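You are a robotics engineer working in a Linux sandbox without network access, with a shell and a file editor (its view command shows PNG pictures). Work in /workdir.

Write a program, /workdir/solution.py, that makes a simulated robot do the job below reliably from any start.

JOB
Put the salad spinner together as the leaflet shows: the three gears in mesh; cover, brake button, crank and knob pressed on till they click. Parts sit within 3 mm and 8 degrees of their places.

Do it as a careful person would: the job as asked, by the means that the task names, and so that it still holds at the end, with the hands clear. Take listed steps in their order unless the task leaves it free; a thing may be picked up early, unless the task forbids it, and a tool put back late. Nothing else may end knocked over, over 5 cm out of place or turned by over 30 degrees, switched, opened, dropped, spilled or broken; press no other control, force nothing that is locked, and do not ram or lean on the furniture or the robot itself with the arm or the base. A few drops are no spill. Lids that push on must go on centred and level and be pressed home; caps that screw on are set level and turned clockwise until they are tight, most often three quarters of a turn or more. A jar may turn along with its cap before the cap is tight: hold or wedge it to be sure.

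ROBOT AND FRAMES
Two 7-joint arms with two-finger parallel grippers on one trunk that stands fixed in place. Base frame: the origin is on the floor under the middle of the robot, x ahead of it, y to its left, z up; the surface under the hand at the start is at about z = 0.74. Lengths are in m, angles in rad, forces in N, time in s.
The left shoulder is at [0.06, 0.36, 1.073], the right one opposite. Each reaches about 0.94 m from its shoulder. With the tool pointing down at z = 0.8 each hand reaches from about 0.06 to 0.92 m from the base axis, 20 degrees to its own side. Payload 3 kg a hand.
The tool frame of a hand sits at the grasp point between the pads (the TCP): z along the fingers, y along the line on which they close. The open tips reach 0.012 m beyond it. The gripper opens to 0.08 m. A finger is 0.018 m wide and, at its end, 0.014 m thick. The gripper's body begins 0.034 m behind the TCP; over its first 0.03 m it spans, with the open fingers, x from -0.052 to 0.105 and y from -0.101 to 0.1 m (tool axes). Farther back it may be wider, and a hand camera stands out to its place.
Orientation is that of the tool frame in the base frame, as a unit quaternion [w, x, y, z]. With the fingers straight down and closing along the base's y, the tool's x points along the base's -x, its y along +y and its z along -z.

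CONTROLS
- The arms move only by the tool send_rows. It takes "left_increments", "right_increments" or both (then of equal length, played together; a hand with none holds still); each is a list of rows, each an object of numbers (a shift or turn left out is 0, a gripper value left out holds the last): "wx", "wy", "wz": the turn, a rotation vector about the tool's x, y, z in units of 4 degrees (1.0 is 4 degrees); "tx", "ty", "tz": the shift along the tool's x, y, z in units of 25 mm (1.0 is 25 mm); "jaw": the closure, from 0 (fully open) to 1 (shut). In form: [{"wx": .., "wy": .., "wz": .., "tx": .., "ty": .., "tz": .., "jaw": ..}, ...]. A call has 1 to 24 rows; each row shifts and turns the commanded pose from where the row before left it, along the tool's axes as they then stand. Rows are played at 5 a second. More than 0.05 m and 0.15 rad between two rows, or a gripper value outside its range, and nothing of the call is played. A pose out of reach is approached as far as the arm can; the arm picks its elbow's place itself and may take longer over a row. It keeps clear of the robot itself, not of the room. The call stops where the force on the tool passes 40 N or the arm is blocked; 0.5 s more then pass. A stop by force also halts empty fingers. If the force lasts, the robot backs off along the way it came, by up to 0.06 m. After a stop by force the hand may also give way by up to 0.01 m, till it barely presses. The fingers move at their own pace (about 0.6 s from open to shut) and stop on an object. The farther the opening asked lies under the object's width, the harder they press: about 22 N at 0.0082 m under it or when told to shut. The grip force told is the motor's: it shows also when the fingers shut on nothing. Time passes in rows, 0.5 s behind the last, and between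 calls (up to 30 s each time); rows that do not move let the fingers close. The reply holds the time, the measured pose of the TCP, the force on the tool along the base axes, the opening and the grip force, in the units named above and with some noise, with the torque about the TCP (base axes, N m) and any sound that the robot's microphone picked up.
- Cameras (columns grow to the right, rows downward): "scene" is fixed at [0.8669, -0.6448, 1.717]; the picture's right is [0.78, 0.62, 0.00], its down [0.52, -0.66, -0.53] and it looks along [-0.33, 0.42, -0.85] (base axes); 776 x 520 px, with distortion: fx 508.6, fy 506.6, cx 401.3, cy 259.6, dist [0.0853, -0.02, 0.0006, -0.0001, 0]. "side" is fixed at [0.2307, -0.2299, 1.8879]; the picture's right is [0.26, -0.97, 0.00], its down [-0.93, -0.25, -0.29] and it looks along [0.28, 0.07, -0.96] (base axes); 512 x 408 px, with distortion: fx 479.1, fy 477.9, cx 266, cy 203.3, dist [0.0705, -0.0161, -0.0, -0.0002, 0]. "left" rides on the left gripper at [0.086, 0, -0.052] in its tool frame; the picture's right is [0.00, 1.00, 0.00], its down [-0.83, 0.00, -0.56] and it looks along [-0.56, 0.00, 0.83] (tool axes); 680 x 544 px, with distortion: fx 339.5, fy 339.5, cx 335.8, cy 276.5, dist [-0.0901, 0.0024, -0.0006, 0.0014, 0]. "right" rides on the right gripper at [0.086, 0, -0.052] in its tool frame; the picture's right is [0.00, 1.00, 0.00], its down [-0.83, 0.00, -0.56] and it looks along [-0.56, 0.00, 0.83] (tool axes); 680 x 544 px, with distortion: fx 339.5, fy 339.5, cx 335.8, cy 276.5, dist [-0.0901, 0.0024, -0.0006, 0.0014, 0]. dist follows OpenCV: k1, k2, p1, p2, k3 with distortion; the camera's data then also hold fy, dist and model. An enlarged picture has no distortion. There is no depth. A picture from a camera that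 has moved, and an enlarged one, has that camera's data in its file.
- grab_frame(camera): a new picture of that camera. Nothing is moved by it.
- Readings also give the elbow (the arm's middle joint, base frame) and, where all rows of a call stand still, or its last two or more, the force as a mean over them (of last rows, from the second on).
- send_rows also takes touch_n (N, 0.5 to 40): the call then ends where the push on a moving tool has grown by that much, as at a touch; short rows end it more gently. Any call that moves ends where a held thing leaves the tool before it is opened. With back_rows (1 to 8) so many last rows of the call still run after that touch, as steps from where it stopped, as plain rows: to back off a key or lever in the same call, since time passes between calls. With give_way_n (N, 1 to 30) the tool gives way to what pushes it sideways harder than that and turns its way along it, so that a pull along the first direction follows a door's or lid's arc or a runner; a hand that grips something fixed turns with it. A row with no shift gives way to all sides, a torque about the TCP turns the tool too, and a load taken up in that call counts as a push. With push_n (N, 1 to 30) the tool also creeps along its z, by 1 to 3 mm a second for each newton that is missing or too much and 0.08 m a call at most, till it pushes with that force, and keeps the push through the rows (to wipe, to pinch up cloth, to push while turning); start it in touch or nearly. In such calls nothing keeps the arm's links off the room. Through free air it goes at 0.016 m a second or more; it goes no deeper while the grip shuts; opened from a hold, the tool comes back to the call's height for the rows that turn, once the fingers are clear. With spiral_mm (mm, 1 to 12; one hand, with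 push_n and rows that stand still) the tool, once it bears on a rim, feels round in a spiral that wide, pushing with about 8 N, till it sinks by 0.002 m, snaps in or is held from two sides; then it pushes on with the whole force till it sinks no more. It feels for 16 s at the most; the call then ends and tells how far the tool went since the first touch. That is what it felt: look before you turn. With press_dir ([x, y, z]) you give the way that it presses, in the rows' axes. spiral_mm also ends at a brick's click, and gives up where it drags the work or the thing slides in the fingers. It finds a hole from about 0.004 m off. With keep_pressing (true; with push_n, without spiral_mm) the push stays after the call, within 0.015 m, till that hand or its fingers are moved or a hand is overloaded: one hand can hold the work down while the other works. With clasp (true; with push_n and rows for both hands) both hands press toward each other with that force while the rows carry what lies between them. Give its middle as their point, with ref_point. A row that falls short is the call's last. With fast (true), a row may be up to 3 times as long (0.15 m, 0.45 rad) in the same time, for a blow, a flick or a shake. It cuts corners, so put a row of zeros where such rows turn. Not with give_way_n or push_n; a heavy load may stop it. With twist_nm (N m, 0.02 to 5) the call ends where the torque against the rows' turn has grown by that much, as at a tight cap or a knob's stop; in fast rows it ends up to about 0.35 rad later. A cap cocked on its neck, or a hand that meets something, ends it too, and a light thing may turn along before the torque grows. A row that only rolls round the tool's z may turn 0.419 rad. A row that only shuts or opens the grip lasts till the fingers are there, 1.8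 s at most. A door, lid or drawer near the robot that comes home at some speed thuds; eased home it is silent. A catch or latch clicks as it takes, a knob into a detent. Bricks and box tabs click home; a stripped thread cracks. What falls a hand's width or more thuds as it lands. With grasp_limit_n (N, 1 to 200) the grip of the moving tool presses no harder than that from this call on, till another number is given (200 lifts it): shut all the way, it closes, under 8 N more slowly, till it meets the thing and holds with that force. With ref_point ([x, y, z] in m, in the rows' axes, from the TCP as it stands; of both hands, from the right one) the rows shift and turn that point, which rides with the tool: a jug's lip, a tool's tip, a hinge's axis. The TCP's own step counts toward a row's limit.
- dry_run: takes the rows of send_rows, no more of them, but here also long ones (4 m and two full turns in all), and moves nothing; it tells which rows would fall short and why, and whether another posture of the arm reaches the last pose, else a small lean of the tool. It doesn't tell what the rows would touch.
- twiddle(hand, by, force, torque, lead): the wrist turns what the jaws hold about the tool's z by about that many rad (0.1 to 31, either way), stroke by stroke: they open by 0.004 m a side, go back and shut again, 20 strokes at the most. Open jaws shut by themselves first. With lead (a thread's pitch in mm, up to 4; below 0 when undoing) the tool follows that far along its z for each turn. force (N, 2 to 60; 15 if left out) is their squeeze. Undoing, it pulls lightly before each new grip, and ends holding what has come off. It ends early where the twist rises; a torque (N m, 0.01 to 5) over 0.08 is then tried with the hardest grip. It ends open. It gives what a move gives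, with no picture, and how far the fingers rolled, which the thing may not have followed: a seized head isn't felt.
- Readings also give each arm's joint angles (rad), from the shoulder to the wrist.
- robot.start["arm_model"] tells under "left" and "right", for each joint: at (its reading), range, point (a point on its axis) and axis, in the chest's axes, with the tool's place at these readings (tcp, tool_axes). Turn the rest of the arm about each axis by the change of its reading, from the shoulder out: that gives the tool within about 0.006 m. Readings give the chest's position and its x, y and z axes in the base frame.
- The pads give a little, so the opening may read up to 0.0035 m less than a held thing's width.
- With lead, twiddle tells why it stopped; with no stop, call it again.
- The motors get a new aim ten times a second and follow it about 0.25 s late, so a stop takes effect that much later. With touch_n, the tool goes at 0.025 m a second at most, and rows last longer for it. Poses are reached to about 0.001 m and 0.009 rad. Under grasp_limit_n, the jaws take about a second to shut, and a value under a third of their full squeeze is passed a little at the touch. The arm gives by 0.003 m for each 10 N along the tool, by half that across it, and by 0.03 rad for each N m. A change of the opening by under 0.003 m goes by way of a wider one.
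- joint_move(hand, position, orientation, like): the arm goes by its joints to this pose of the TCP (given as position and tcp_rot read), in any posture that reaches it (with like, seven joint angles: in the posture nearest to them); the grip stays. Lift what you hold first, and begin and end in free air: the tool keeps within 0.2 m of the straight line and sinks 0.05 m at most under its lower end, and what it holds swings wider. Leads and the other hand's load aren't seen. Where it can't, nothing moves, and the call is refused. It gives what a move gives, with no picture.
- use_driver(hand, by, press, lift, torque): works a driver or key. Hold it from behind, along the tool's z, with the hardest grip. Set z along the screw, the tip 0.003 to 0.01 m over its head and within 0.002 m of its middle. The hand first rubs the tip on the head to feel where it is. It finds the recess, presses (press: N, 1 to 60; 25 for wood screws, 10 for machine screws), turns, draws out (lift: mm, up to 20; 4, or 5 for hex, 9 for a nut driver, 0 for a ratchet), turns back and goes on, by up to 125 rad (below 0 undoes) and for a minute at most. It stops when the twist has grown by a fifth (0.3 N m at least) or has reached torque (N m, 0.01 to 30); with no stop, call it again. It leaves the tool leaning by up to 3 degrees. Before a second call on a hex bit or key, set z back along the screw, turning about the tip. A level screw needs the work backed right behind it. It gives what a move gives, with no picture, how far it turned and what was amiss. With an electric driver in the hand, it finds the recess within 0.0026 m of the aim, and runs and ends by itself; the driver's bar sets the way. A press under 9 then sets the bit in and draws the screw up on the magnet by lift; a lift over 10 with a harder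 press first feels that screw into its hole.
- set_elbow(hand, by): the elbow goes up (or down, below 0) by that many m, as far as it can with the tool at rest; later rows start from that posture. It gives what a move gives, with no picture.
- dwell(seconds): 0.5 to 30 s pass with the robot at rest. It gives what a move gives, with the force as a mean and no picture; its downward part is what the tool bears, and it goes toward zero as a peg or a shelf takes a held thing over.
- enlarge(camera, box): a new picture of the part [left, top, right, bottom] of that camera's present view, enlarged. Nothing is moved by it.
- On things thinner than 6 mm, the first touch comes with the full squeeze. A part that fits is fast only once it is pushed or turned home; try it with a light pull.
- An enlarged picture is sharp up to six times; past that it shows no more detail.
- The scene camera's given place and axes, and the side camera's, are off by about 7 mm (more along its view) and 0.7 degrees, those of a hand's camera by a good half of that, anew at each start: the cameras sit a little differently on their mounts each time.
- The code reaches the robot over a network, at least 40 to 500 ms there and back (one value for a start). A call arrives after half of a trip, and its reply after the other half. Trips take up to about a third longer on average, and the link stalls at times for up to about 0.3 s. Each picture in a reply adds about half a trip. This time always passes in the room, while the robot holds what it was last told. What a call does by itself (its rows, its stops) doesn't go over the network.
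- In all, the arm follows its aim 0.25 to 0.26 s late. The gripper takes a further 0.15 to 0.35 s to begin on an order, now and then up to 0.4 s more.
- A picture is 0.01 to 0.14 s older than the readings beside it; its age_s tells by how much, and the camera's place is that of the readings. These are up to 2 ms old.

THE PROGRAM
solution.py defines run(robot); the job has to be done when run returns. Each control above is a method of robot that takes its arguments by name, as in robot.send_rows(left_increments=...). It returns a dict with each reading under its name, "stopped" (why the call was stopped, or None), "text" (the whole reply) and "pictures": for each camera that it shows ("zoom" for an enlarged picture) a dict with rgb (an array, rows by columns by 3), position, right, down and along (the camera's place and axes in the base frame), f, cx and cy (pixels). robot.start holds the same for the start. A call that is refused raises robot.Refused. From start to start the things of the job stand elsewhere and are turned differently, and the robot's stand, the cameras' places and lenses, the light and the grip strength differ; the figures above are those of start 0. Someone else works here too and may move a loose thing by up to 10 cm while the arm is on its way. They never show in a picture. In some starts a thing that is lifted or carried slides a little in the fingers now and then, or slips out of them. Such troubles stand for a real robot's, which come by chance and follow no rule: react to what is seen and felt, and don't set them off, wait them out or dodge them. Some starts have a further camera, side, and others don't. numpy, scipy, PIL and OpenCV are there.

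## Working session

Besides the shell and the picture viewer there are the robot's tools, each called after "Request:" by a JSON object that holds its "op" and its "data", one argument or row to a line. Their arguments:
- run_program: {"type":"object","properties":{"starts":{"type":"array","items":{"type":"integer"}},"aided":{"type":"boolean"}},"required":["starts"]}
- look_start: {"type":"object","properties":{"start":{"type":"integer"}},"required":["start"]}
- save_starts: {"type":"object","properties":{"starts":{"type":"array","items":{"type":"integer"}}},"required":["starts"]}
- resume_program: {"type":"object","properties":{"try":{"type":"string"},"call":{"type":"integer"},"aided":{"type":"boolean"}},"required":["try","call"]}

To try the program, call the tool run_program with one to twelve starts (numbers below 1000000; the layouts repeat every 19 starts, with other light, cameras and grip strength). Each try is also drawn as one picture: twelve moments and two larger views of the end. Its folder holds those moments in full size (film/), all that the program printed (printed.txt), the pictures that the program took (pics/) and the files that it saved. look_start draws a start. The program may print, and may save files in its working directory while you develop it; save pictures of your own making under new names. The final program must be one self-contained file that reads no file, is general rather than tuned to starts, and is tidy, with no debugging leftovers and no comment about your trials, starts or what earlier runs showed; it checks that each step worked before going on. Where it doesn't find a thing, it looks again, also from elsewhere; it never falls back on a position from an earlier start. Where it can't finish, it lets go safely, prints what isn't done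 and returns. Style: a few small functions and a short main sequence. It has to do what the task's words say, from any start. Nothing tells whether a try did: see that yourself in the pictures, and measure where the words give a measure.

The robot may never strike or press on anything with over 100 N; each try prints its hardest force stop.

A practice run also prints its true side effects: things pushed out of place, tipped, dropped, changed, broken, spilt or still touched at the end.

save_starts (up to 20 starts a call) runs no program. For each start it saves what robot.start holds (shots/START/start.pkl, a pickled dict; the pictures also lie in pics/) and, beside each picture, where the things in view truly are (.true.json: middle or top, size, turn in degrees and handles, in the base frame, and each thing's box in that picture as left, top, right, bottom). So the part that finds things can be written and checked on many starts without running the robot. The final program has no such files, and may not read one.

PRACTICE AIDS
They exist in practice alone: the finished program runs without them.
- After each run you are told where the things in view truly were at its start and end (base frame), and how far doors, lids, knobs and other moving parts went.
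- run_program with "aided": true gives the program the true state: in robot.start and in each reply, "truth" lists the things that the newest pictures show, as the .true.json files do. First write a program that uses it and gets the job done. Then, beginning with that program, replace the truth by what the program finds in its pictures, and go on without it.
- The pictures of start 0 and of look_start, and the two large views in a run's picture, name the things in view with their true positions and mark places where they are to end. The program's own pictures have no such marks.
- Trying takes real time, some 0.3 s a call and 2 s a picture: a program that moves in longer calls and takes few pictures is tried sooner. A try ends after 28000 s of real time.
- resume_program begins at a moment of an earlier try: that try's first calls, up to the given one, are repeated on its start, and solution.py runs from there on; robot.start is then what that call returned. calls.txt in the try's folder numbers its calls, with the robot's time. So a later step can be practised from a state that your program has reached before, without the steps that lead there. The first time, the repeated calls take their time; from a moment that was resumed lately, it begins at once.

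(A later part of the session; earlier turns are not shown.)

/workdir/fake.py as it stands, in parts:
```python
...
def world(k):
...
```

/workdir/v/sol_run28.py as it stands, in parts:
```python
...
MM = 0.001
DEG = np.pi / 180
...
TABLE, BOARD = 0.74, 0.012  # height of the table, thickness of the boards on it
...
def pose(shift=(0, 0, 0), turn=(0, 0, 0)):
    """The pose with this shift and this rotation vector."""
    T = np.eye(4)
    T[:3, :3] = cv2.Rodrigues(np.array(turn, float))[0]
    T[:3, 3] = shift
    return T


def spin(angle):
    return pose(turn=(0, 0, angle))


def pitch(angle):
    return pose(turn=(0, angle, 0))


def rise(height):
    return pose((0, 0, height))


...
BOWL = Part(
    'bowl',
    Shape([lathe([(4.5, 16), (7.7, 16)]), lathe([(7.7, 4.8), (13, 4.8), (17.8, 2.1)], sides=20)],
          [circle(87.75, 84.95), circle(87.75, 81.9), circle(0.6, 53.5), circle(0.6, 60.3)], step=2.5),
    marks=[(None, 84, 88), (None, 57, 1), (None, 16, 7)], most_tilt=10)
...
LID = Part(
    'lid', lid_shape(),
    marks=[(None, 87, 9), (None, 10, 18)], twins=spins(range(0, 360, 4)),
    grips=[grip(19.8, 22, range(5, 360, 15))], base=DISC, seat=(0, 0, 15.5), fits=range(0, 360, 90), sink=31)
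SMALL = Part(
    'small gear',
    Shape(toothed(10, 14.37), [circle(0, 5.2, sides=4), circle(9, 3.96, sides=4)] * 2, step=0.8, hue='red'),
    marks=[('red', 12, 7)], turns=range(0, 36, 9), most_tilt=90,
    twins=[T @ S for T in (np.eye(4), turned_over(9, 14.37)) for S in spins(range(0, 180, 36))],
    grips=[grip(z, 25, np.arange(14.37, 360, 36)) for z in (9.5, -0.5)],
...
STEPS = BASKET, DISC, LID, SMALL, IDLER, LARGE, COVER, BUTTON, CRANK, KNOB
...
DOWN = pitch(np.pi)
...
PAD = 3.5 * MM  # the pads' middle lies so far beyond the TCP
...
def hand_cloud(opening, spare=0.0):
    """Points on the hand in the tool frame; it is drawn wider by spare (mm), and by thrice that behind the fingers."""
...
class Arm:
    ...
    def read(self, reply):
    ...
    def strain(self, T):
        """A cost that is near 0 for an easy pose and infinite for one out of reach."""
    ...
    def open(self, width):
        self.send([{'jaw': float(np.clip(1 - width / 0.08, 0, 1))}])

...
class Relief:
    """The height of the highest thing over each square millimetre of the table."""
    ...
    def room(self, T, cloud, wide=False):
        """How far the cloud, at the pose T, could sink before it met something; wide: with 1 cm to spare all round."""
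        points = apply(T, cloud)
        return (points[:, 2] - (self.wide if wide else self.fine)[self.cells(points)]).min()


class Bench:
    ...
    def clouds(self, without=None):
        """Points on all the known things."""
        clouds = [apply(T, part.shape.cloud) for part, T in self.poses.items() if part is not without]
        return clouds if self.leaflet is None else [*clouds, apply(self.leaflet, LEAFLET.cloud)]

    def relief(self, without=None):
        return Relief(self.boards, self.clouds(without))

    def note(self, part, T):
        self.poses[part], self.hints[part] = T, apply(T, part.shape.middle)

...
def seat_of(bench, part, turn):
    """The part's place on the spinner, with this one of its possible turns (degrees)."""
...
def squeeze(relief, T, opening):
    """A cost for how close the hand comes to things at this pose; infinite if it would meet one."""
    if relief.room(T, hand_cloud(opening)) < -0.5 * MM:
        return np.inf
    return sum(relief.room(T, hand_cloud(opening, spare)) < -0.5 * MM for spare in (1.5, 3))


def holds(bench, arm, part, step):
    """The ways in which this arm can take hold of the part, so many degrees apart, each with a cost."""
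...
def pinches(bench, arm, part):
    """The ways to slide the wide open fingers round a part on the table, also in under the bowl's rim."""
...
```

```bash
cd /workdir; cat > t61.py <<'EOF'
import sys; sys.argv=sys.argv[:1]
exec(open('fake.py').read().split("if __name__")[0])
rb,b=world(1036%19); print(b.leaflet)
b.note(BOWL,pose((.639,.003,.74)))
for q in STEPS[:3]:
    T=seat_of(b,q,0)
    if q is LID: T=pose(T[:3,3],(0,0,-90*DEG))
    b.note(q,T); b.stack.append(q)
if b.leaflet is None: b.leaflet=pose((.83,0,TABLE))
b.note(SMALL,pose((.638,.099,.74),(0,0,-58*DEG))); p=SMALL
if __name__=='__main__':
  for arm in b.arms:
    print(arm.side,len(list(holds(b,arm,p,5))),[round(c,1) for c,_ in pinches(b,arm,p)][:20])
  rel=b.relief(); low=Relief(b.boards,[c[c[:,2]<TABLE+.04] for c in b.clouds()]); arm=b.arms[0]
  for op in (.08,.04):
   hand=hand_cloud(op)
   for a in [*range(60,130,10),*range(240,310,10)]:
    s=''
    for lean in range(-60,61,3):
        T=pose(b.hints[p])@spin(a*DEG)@pitch(lean*DEG)@rise(PAD)@DOWN; lift=max(0,MM-low.room(T,hand)); T=rise(lift)@T
        s+='L' if lift>.011 else 'S' if arm.strain(T)==np.inf else 'c' if rel.room(T,hand[hand[:,2]<-.015])<=0 else 'O' if squeeze(rel,T@rise(-.03),op)<np.inf else 'o'
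    print(op,a,s)
EOF
python3 t61.py; ls runs/028_start1036/film
```

```text
[[ 0.98  0.17  0.    0.83]
 [-0.17  0.98  0.   -0.02]
 [ 0.    0.    1.    0.74]
 [ 0.    0.    0.    1.  ]]
left 0 []
right 0 []
0.08 60 LLLLLLLLLLLLLLLLLLLLLLLLLLLLLLLLLLLLLLLLL
0.08 70 LLLLLLLLLLLLLLLLLLLLLLLLLLLLLLLLLLLLLLLLL
0.08 80 LLLLLLLLLLLLLLLLLLLLLLLLLLLLLLLLLLLLLLLLL
0.08 90 LLLLLLLLLLLLLLSSSSSSSSSSSSSSSSSSSSSSLLLLL
0.08 100 LLLLLLLLLLLLLLLLLLLLLLLLLLLLLLLLLLLLLLLLL
0.08 110 LLLLLLLLLLLLLLLLLLLLLLLLLLLLLLLLLLLLLLLLL
0.08 120 LLLLLLLLLLLLLLLLLLLLLLLLLLLLLLLLLLLLLLLLL
0.08 240 LLLLLLLLLLLLLLLLLLLLLLLLLLLLLLLLLLLLLLLLL
0.08 250 LLLLLLLLLLLLLLLLLLLLLLLLLLLLLLLLLLLLLLLLL
0.08 260 LLLLLLLLLLLLLLLLLLLLLLLLLLLLLLLLLLLLLLLLL
0.08 270 LLLLLLLLLLLcccccccccccccccccccccccLLLLLLL
0.08 280 LLLLLLLLLLLLLLLLLLLLLLLLLLLLLLLLLLLLLLLLL
0.08 290 LLLLLLLLLLLLLLLLLLLLLLLLLLLLLLLLLLLLLLLLL
0.08 300 LLLLLLLLLLLLLLLLLLLLLLLLLLLLLLLLLLLLLLLLL
0.04 60 LLLLLLLLLLLLLLLLLLLLLLLLLLLLLLLLLLLLLLLLL
0.04 70 LLLLLLLLLLLLLLLLLLLLLLLLLLLLLLLLLLLLLLLLL
0.04 80 LLLLLLLLLLLLLLLLLLLLLLLLLLLLLLLLLLLLLLLLL
0.04 90 LLLLLLLLLLLLLLSSSSSSSSSSSSSSSSSSSSSSLLLLL
0.04 100 LLLLLLLLLLLLLLLLLLLLLLLLLLLLLLLLLLLLLLLLL
0.04 110 LLLLLLLLLLLLLLLLLLLLLLLLLLLLLLLLLLLLLLLLL
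0.04 120 LLLLLLLLLLLLLLLLLLLLLLLLLLLLLLLLLLLLLLLLL
0.04 240 LLLLLLLLLLLLLLLLLLLLLLLLLLLLLLLLLLLLLLLLL
0.04 250 LLLLLLLLLLLLLLLLLLLLLLLLLLLLLLLLLLLLLLLLL
0.04 260 LLLLLLLLLLLLLLLLLLLLLLLLLLLLLLLLLLLLLLLLL
0.04 270 LLLLLLLLLLLcccccccccccccccccccccccLLLLLLL
0.04 280 LLLLLLLLLLLLLLLLLLLLLLLLLLLLLLLLLLLLLLLLL
0.04 290 LLLLLLLLLLLLLLLLLLLLLLLLLLLLLLLLLLLLLLLLL
0.04 300 LLLLLLLLLLLLLLLLLLLLLLLLLLLLLLLLLLLLLLLLL
00_0s.png
01_24s.png
02_55s.png
03_86s.png
04_134s.png
05_168s.png
06_234s.png
07_296s.png
08_371s.png
09_463s.png
10_607s.png
11_715s.png
```

View /workdir/runs/028_start1036/film.png

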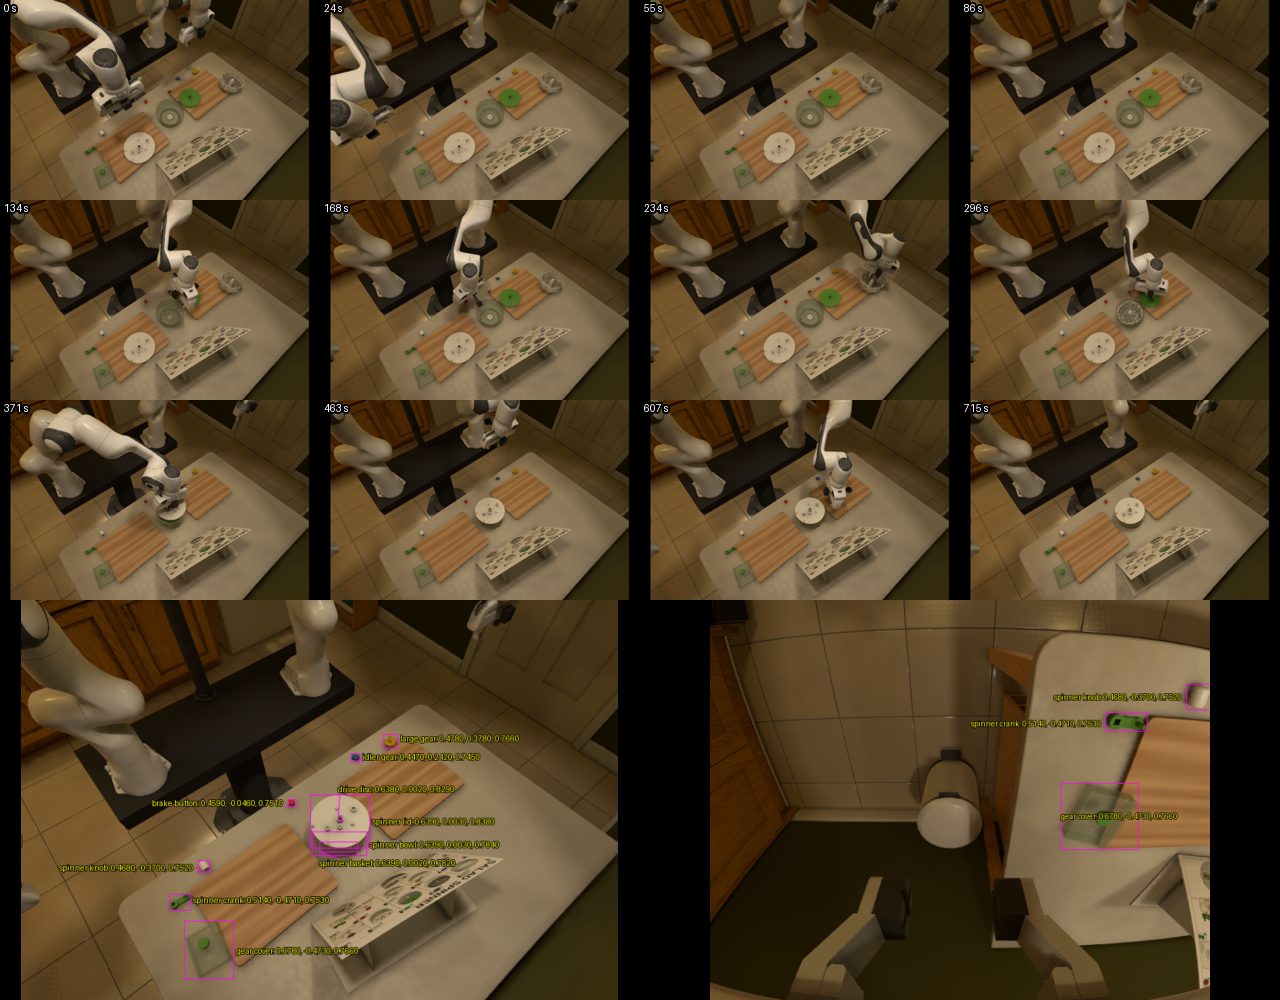

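```bash
cd /workdir && sed -n 1,50p src/b_shape.py; grep -n "without" src/*.py exp*.py fake.py t51.py | cut -c1-150
```

```text
# ---------------------------------------------------------------- solid models

def loft(outlines, heights, at=(0, 0), turn=0.0):
    """A convex solid from outlines (mm, anticlockwise) stacked at these heights."""
    rings = [np.c_[np.array(o, float), np.full(len(o), z)] for o, z in zip(outlines, heights)]
    return apply(pose((*at, 0), (0, 0, turn)), rings) * MM


def lathe(profile, at=(0, 0), sides=40):
    """A round or regular solid from (height, radius to the flats) pairs."""
    a = (np.arange(sides) + 0.5) * 2 * np.pi / sides
    ring = np.c_[np.cos(a), np.sin(a)] / np.cos(np.pi / sides) ** (1 if sides < 9 else 0.33)
    return loft([ring * r for _, r in profile], [z for z, _ in profile], at)


def block(x0, x1, y0, y1, z0, z1):
    return loft([[(x0, y0), (x1, y0), (x1, y1), (x0, y1)]] * 2, (z0, z1))


def edges_of(solid):
    """Every edge of a solid as (one end, other end, normal of one face, normal of the other)."""
    ahead = np.roll(solid, -1, 1)
    if len(solid) == 1:
        up = np.broadcast_to(UP, solid.shape)
        return np.stack([solid, ahead, up, unit(np.cross(UP, ahead - solid)) * 1e-3 + up * 1e-3], 2).reshape(-1, 4, 3)
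    sides = unit(np.cross(ahead[1:] - solid[:-1], solid[1:] - ahead[:-1]))
    cap = np.broadcast_to(UP, (1, *solid.shape[1:]))
    level = np.stack([solid, ahead, np.concatenate([-cap, sides]), np.concatenate([sides, cap])], 2)
    steep = np.stack([solid[:-1], solid[1:], np.roll(sides, 1, 1), sides], 2)
    return np.concatenate([level.reshape(-1, 4, 3), steep.reshape(-1, 4, 3)])


def surface(solid, step):
    """Points all over a solid's faces (or along a line), at most a step apart."""
    def filled(a, b):
        return np.linspace(a, b, 2 + int(np.linalg.norm(a - b, axis=-1).max() / step))
    rings = filled(solid, np.roll(solid, -1, 1)).swapaxes(0, 1)
    if len(solid) > 1:
        rings = [0 * rings[0] + solid[0].mean(0), *rings, 0 * rings[0] + solid[-1].mean(0)]
        rings = np.concatenate([filled(a, b) for a, b in zip(rings, rings[1:])])
    points = rings.reshape(-1, 3)
    return points[np.unique(np.rint(points / step * 1.4), axis=0, return_index=True)[1]]


class Shape:
    """Convex solids, plus lines (rims of holes, wires) and clear solids, which hide nothing."""

    def __init__(self, solids, lines=(), clear=(), step=1.0, hue=None):
        self.solids, self.pieces, self.hue = solids, [*solids, *clear, *lines], hue
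        groups = [edges_of(s) for s in self.pieces]
src/f_survey.py:20:    """A map of how much each place looks like a patch of this hue or, without a hue, like a ring."""
src/h_bench.py:37:    def clouds(self, without=None):
src/h_bench.py:39:        clouds = [apply(T, part.shape.cloud) for part, T in self.poses.items() if part is not without]
src/h_bench.py:42:    def relief(self, without=None):
src/h_bench.py:43:        return Relief(self.boards, self.clouds(without))
src/h_bench.py:102:        relief, views = self.relief(without=target), []
src/i_find.py:26:    clutter = np.concatenate([np.zeros((0, 3)), *bench.clouds(without=part)])[::3]
src/j_plan.py:136:    T, relief = bench.poses[part], bench.relief(without=part)
t51.py:17:    del b.poses[p]; rel=b.relief(without=None)
```

```bash
cd /workdir && cmp solution.py v/sol_run28.py && echo same && wc -l solution.py src/*.py && cat mk.sh && ls runs | tail -5
```

```text
same
  1560 solution.py
    96 src/a_geometry.py
    97 src/b_shape.py
   180 src/c_fit.py
   140 src/d_parts.py
   162 src/e_arm.py
   111 src/f_survey.py
    60 src/g_search.py
   124 src/h_bench.py
   195 src/i_find.py
   147 src/j_plan.py
   238 src/k_hands.py
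  3110 total
#!/bin/sh
# mk.sh dev | final
cd /workdir
F="src/a_geometry.py src/b_shape.py src/d_parts.py src/c_fit.py src/g_search.py src/e_arm.py src/f_survey.py src/h_bench.py src/i_find.py src/j_plan.py src/k_hands.py"
if [ "$1" = dev ]; then shift; python3 build.py $F devwrap.py "$@"; else python3 build.py $F; fi
python3 -c "import ast;ast.parse(open('solution.py').read())" && python3 -m pyflakes solution.py 2>/dev/null; wc -l solution.py
028_start1033
028_start1034
028_start1035
028_start1036
028_start1037
```

```bash
cd /workdir && cat src/j_plan.py
```

```text
# ---------------------------------------------------------------- choosing how to hold a part and where to put it

@dataclass
class Hold:
    tool: np.ndarray  # the tool's pose in the part's frame
    width: float
    rough: bool = False  # it only serves to get the part out of a tight place

    def backed(self, T, length):
        """The tool's pose so far back from T on its way in: from above or, in a tight place, along the fingers."""
        return T @ rise(-length) if self.rough else rise(length) @ T


def squeeze(relief, T, opening):
    """A cost for how close the hand comes to things at this pose; infinite if it would meet one."""
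    if relief.room(T, hand_cloud(opening)) < -0.5 * MM:
        return np.inf
    return sum(relief.room(T, hand_cloud(opening, spare)) < -0.5 * MM for spare in (1.5, 3))


def holds(bench, arm, part, step):
    """The ways in which this arm can take hold of the part, so many degrees apart, each with a cost."""
    T, relief = bench.poses[part], bench.relief()
    level = np.arctan2(T[2, 1], T[2, 0]) / DEG
    for rank, (middle, width, angles) in enumerate(part.grips):
        turns = spins(level + np.arange(0, 360, step) if angles is None else angles)
        for turn, lean in itertools.product(turns, range(-180, 180, 5)):
            for back in (0, 1.5, 3, 4.5, 6):
                tool = middle @ turn @ pitch(lean * DEG) @ rise(PAD + back * MM) @ DOWN
                tilt = tilt_of(T @ tool @ DOWN)
                if tilt > 56 * DEG or arm.strain(T @ tool) == np.inf:
                    break
                cost = squeeze(relief, T @ tool, width + 8 * MM)
                if cost < np.inf:
                    cost += arm.strain(T @ tool) + 1.5 * bench.mishaps_at(T @ tool)
                    yield cost + tilt / (40 * DEG) + back / 2 + 2 * rank, Hold(tool, width)
                    break


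def pinches(bench, arm, part):
    """The ways to slide the wide open fingers round a part on the table, also in under the bowl's rim."""
    if bench.hints[part][2] > TABLE + 0.035:
        return
    relief, hand = bench.relief(), hand_cloud(0.08)
    low = Relief(bench.boards, [cloud[cloud[:, 2] < TABLE + 0.04] for cloud in bench.clouds()])
    for turn, lean in itertools.product(spins(range(0, 360, 10)), range(-48, 49, 3)):
        T = pose(bench.hints[part]) @ turn @ pitch(lean * DEG) @ rise(PAD) @ DOWN
        lift = max(0, MM - low.room(T, hand))
        T = rise(lift) @ T
        if lift < 0.011 and arm.strain(T) < np.inf and relief.room(T, hand[hand[:, 2] < -0.015]) > 0:
            cost = arm.strain(T) + squeeze(relief, T @ rise(-0.03), 0.08) + lift / (4 * MM)
            yield cost, Hold(inv(bench.poses[part]) @ T, 0.072, rough=True)


def seats(bench, part):
    """Offers, for a hold, the part's possible places on the spinner: (cost, pose, turn)."""
    options = [(seat_of(bench, part, turn), turn) for turn in part.fits]
    if part in (LID, CRANK):
        facing = -90 * DEG if part is LID else yaw_of(bench.poses[LID]) + np.pi
        options = [min(options, key=lambda option: abs(wrap(yaw_of(option[0]) - facing)))]

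    def offer(hold):
        lean, aside, dip = tilt_of(hold.tool @ DOWN), np.linalg.norm(hold.tool[:2, 3]), max(0, -hold.tool[2, 0])
        usable = lean < 31 * DEG and aside < 0.02 and dip < 0.2  # a camera that dips more sees the part edge on
        return [(lean / (8 * DEG) + 4 * dip, T, turn) for T, turn in options if usable and not hold.rough]
    return offer


def free_spots(bench, part, relief, count=4):
    """Level, empty places among the parts; best near this one, clear of tall things and in both arms' reach."""
    step = 4 * MM
    heights = cv2.dilate(relief.fine, np.ones((5, 5)))[::4, ::4]
    size = 2 * int((np.linalg.norm(part.shape.cloud[:, :2], axis=1).max() + 0.022) / step) + 1
    uneven = cv2.morphologyEx(heights, cv2.MORPH_GRADIENT, cv2.getStructuringElement(cv2.MORPH_ELLIPSE, (size, size)))
    places = CORNER + step * np.moveaxis(np.indices(heights.shape), 0, -1)
    known = np.concatenate([*bench.boards, [hint[:2] for hint in bench.hints.values()]])
    table = cv2.fillConvexPoly(np.zeros(heights.shape), cv2.convexHull(np.int32((known - CORNER)[:, ::-1] / step)), 1)
    clear = step * cv2.distanceTransform(np.uint8(heights < TABLE + 0.035), cv2.DIST_L2, 5)
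    cost = np.linalg.norm(places - bench.hints[part][:2], axis=2) + 4 * np.maximum(0, 0.13 - clear)
    for arm in bench.arms:
        away = np.linalg.norm(places - arm.shoulder[:2], axis=2)
        cost += 3 * np.maximum(0, away - 0.72) + 3 * np.maximum(0, 0.42 - away)
    cost[(uneven > MM) | (heights > TABLE + BOARD + MM) | (table == 0)] = np.inf
    while count and cost.min() < np.inf:
        at = np.unravel_index(cost.argmin(), cost.shape)
        yield np.array([*places[at], heights[at]])
        cost[np.linalg.norm(places - places[at], axis=2) < 0.08] = np.inf
        count -= 1


def rests(bench, part, relief):
    """Offers, for a hold, ways to set the part down as upright and as handy as may be: (cost, pose, None)."""
    (middle, width, angles), seat = part.grips[0], seats(bench, part)
    tools = [middle @ turn @ rise(PAD) @ DOWN for turn in spins(range(0, 360, 30) if angles is None else angles)]
    wanted = [(arm, tool) for arm, tool in itertools.product(bench.arms, tools)
              if any(arm.strain(T @ tool) < 2 for _, T, _ in seat(Hold(tool, width)))]
    places = []
    for (rank, spot), turn in itertools.product(enumerate(free_spots(bench, part, relief)), spins(range(0, 360, 30))):
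        T = pose(spot) @ turn
        next_holds = [arm.strain(T @ tool) + squeeze(relief, T @ tool, width) for arm, tool in wanted]
        places.append((rank / 2 + min([4, *next_holds]), T))

    def offer(hold):
        stances = []
        for lean in range(-45, 60, 5):
            T = pitch(lean * DEG) @ DOWN @ inv(hold.tool)
            T = spin(-yaw_of(T)) @ T
            T = pose(-np.r_[apply(T, part.shape.middle)[:2], apply(T, part.shape.cloud[::7])[:, 2].min()]) @ T
            if apply(T @ hold.tool, hand_cloud(hold.width))[:, 2].min() > -0.5 * MM:
                stances.append((tilt_of(T) / (3 * DEG) + abs(lean) / 40, T))
        return [(cost + price, P @ T, None) for cost, T in sorted(stances, key=first)[:3] for price, P in places]
    return offer


def choose(arm, start, held, offer, relief):
    """The cheapest hold and goal that the arm can do, as (hold, goal, turn); None if there is none."""
    options = [(cost + price, hold, T, turn) for cost, hold in held for price, T, turn in offer(hold)]
    checked = []
    for cost, hold, T, turn in sorted(options, key=first):
        if len(checked) >= 12 and cost > checked[11][0]:
            break
        cost += arm.strain(T @ hold.tool)
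        if cost < np.inf:
            cost += squeeze(relief, T @ hold.tool, hold.width + 3 * MM)
            cost += abs(arm.heading(T @ hold.tool) - arm.heading(start @ hold.tool)) / 3
        if cost < np.inf:
            checked = sorted([*checked, (cost, hold, T, turn)], key=first)
    for _, hold, T, turn in checked[:12]:
        if arm.reaches(*(rise(up) @ P @ hold.tool for P, up in ((start, 0), (start, 0.06), (T, 0.06), (T, 0)))):
            return hold, T, turn
    return None


def plan(bench, part):
    """The arm, hold, goal and turn for taking the part to its place or else to a free spot (the turn is then None)."""
    T, relief = bench.poses[part], bench.relief(without=part)
    for ways in (functools.partial(holds, step=15), functools.partial(holds, step=5), pinches):
        options = {arm: list(ways(bench, arm, part)) for arm in bench.arms_for(T[:3, 3], bench.hints[BOWL])}
        offers = [seats(bench, part)] if part.base in bench.stack else []
        for offer, arm in itertools.product([*offers, rests(bench, part, relief)], options):
            way = options[arm] and choose(bench.use(arm), T, options[arm], offer, relief)
            if way:
                return arm, *way
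    del bench.poses[part]
    raise Setback('there is no way to take hold of it')
```

```bash
cd /workdir && cat src/k_hands.py
```

```text
# ---------------------------------------------------------------- handling

def pick(bench, arm, part, hold):
    """Takes hold of the part, after a last look that it is still there; returns its pose in the tool frame."""
    T = bench.poses[part]
    goal = T @ hold.tool
    arm.open(hold.width + 8 * MM)
    bench.travel(arm, hold.backed(goal, 0.035))
    last_look(bench, arm, part)
    arm.move(hold.backed(goal, 0.02), 0.03, touch_n=4)
    arm.settle(hold.backed(goal, 0.02))
    if not arm.move(hold.backed(goal, 0.002), 0.015, touch_n=3) and arm.tool[2, 3] > goal[2, 3] + 4 * MM:
        raise Setback('a finger met something')
    arm.move(goal, 0.005, touch_n=2)
    arm.open(0)
    if arm.opening < 4 * MM or not hold.rough and abs(arm.opening + MM - hold.width) > 2.5 * MM:
        raise Setback('the fingers did not close on it')
    held = inv(arm.tool) @ T
    return pose((0, -(held @ hold.tool)[1, 3], 0)) @ held


def draw_out(bench, arm, part, held):
    """Brings the part and the fingers out from under the bowl's rim, so that they do not lift the spinner."""
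    points = apply(arm.tool, np.concatenate([apply(held, part.shape.cloud), hand_cloud(round(arm.opening, 2))]))
    radii = np.linalg.norm((points - bench.hints[BOWL])[:, :2], axis=1)
    under = np.max(0.095 - radii, where=points[:, 2] < TABLE + 0.08, initial=0)
    outward = (bench.hints[part] - bench.hints[BOWL]) * (1, 1, 0)
    if under and np.linalg.norm(outward) > 0.06:
        arm.move(pose(under * unit(outward) + 0.012 * UP) @ arm.tool, 0.02, touch_n=5)


def in_hand(arm, part, held):
    """The part's pose in the tool frame as the camera sees it now; it may have slid."""
    view = arm.picture(apply(rise(-6 * MM) @ arm.tool @ held, part.shape.middle), part.shape.radius + 0.012)
    fits = []
    for slid, swung in itertools.product((0, 6, 12, 18), (0, 12, -12)):
        guess = view.tool @ rise(PAD) @ pitch(swung * DEG) @ rise(slid * MM - PAD) @ held
        fits.append(polish(part.shape, guess, [view], reach=5 * MM, doubt=(2, 2, 2, 5, 5, 5)))
        if fits[-1][1] > SURE:
            break
    T, found = max(fits, key=second)
    if found < SEEN:
        raise Setback('it has shifted in the fingers')
    return inv(view.tool) @ T


def wiggle(arm, reach, angle):
    """Rows that move the tool once along a small figure of eight and turn it to and fro about the vertical."""
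    point = arm.tool[:3, 3]
    sways = [(np.sin(a), np.sin(2 * a)) for a in np.linspace(0, 2 * np.pi, 17)[1:]]
    return arm.rows([pose(point + (reach * u, reach * v, 0)) @ spin(angle * v) @ pose(-point) @ arm.tool
                     for u, v in sways])


def press(arm, part, goal, insist):
    """Lowers the part till it touches and presses it home, harder only once it is nearly there; tells whether it is."""
    heard = len(arm.sounds)
    arm.move(rise(-2 * MM) @ goal, 0.006, touch_n=3)
    for force, restless in ((3, False), (4, True), (7, False), (7, True), (12, False)):
        arm.push(force, wiggle(arm, 0.8 * MM, 4 * DEG) if restless else STILL)
        gap = (arm.tool[2, 3] - goal[2, 3]) / MM
        home = ('snap' in arm.sounds[heard:] and abs(gap) < 5) if part.clicks else abs(gap) < 2.5
        if home or not insist or gap < -3 or restless and gap > (6 if part.clicks else 0):
            break
    return home


def press_on(bench, part):
    """Presses with shut fingers on a part that stands in its place but may not have clicked."""
    point = apply(bench.poses[part], np.array(part.clicks) * MM)
    arm, relief = bench.use(bench.arms_for(point)[0]), bench.relief()
    goal = min((pose(point) @ turn @ rise(0.02) @ DOWN for turn in spins(range(0, 360, 15))),
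               key=lambda T: arm.strain(T) + squeeze(relief, rise(-5 * MM) @ T, 0))
    arm.open(0)
    bench.travel(arm, goal)
    arm.move(rise(-0.012) @ goal, 0.006, touch_n=3)
    arm.push(8)
    arm.move(rise(0.02) @ goal, 0.03)
    bench.clicked.add(part)


def let_go(bench, arm, part, held):
    """Eases off the push, so that the fingertips do not scrape as they open, and lifts the hand."""
    bench.note(part, arm.tool @ held)
    if arm.force[2] > 1.5:
        arm.move(rise(0.3 * MM * arm.force[2]) @ arm.tool, 0.01)
    arm.open(arm.opening + 4.5 * MM)
    arm.move(rise(0.035) @ arm.tool, 0.04)


def insert(bench, arm, part, held, turn):
    """Carries the part over its place, aims by camera and presses it home."""
    hover, width = rise((part.sink + 25) * MM), arm.opening
    bench.travel(arm, hover @ seat_of(bench, part, turn) @ inv(held), apply(held, part.shape.cloud))
    for attempt in range(4):
        held = in_hand(arm, part, held)
        if LID in bench.stack:
            view = arm.picture(seat_of(bench, part, turn)[:3, 3], 0.065)
            view.covers.append((part.shape, view.tool @ held))
            if not follow(bench, [view], (part.base, part.mate and part.mate[0])):
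                raise Setback('the spinner is no longer where it was seen')
        hidden_turn = 30 * attempt if part is DISC else 0  # the disc's hexagon socket does not show from above
        goal = seat_of(bench, part, turn + hidden_turn) @ inv(held)
        above = rise((part.sink + 3) * MM) @ goal
        arm.move(above, 0.02, touch_n=4)
        arm.settle(above)
        home = press(arm, part, goal, insist=part is not DISC or attempt > 1)
        if home:
            bench.clicked.add(part)
        if home or arm.opening < width - 3 * MM:  # then the fingers have slid off it
            return let_go(bench, arm, part, held)
        arm.move(hover @ goal, 0.02)
    raise Setback('it would not go on')


def set_down(bench, arm, part, held, rest):
    goal = rest @ inv(held)
    bench.travel(arm, rise(0.025) @ goal, apply(held, part.shape.cloud))
    arm.move(rise(-0.008) @ goal, 0.008, touch_n=2)
    let_go(bench, arm, part, held)
    del bench.poses[part]


def free_hand(bench, arm, part, hold, held):
    """After a setback: sets the part down if it is still held, and lifts the hand clear."""
    if held is not None and arm.opening > 4 * MM:
        now, relief = Hold(inv(held), arm.opening), bench.relief()
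        try:
            way = choose(arm, arm.tool @ held, [(0, now)], rests(bench, part, relief), relief)
            if way:
                return set_down(bench, arm, part, held, way[1])
            arm.move(rise(TABLE - arm.tool[2, 3]) @ arm.tool, 0.015, touch_n=3)
        except Setback:
            pass
    if held is not None:
        bench.lose(part)
    if arm.opening < hold.width + 4 * MM:
        arm.open(hold.width + 8 * MM)
    arm.move(hold.backed(arm.tool, 0.05), 0.04)


def transfer(bench, part):
    """Takes the part to its place or, if no hold allows that, to a free spot from where one does."""
    arm, hold, goal, turn = plan(bench, part)
    held, grasp = None, bench.poses[part] @ hold.tool
    try:
        held = pick(bench, arm, part, hold)
        draw_out(bench, arm, part, held)
        if turn is None:
            set_down(bench, arm, part, held, goal)
        else:
            insert(bench, arm, part, held, turn)
    except Setback:
        bench.mishaps.append(grasp)
        free_hand(bench, arm, part, hold, held)
        raise


# ---------------------------------------------------------------- the job

def take_stock(bench):
    """Charts the table, calibrates the hand cameras and finds the parts; the bowl once more at the end."""
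    survey(bench)
    chart(bench)
    for arm in bench.arms:
        calibrate(bench, arm)
    chart(bench)
    find(bench, BOWL)
    for part in (DISC, LID, BASKET, LARGE, IDLER, BUTTON, SMALL, COVER, CRANK, KNOB):
        if part not in bench.poses:
            with contextlib.suppress(Setback, Stuck):  # it is looked for again when its turn comes
                find(bench, part)
    find(bench, BOWL)


def advance(bench, part):
    """Takes the next step with this part; tells whether none was left to take."""
    T = bench.poses[part] if part in bench.poses else find(bench, part)
    if distance(T, seat_of(bench, part, 0)) > 0.04 or not part.clicks:
        bench.clicked.discard(part)
    seated, clicked = in_place(bench, part), part in bench.clicked
    if part.base not in bench.stack and T[2, 3] < TABLE + 0.025:
        fit(bench, part.base)
    elif not (seated or clicked):
        transfer(bench, part)
    elif part.clicks and not (seated and clicked):
        press_on(bench, part)
    else:
        return True
    return False


def fit(bench, part):
    """Puts the part in its place and sees that it sits there; tries again after setbacks."""
    for attempt in range(13):
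        try:
            if attempt:
                inspect(bench, part)
            if advance(bench, part):
                bench.stack.append(part)
                return
        except Setback as setback:
            print(f'{part.name}: {setback}')
    raise Stuck(f'the {part.name} would not go into its place')


def recheck(bench, part):
    """Sees that a part fitted earlier still sits in its place, and fits it again if not."""
    bench.stack.remove(part)
    with contextlib.suppress(Setback):
        inspect(bench, part)
    fit(bench, part)


def secure(bench):
    """Presses the parts that click on once more if one was heard to come loose."""
    if any('pop' in arm.sounds for arm in bench.arms):
        for part in (COVER, BUTTON, CRANK, KNOB):
            press_on(bench, part)


def run(robot):
    bench = Bench(robot)
    try:
        take_stock(bench)
        for part in STEPS:
            if part is COVER:
                recheck(bench, SMALL)
                recheck(bench, IDLER)
            fit(bench, part)
        secure(bench)
        print('The salad spinner is put together.')
    except (Setback, Stuck) as trouble:
        missing = [part.name for part in STEPS if part not in bench.stack]
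        print(f'Stopped because {trouble}. Not fitted: {", ".join(missing) or "nothing"}.')
    for arm in bench.arms:
        with contextlib.suppress(Setback):
            bench.park(arm)
```

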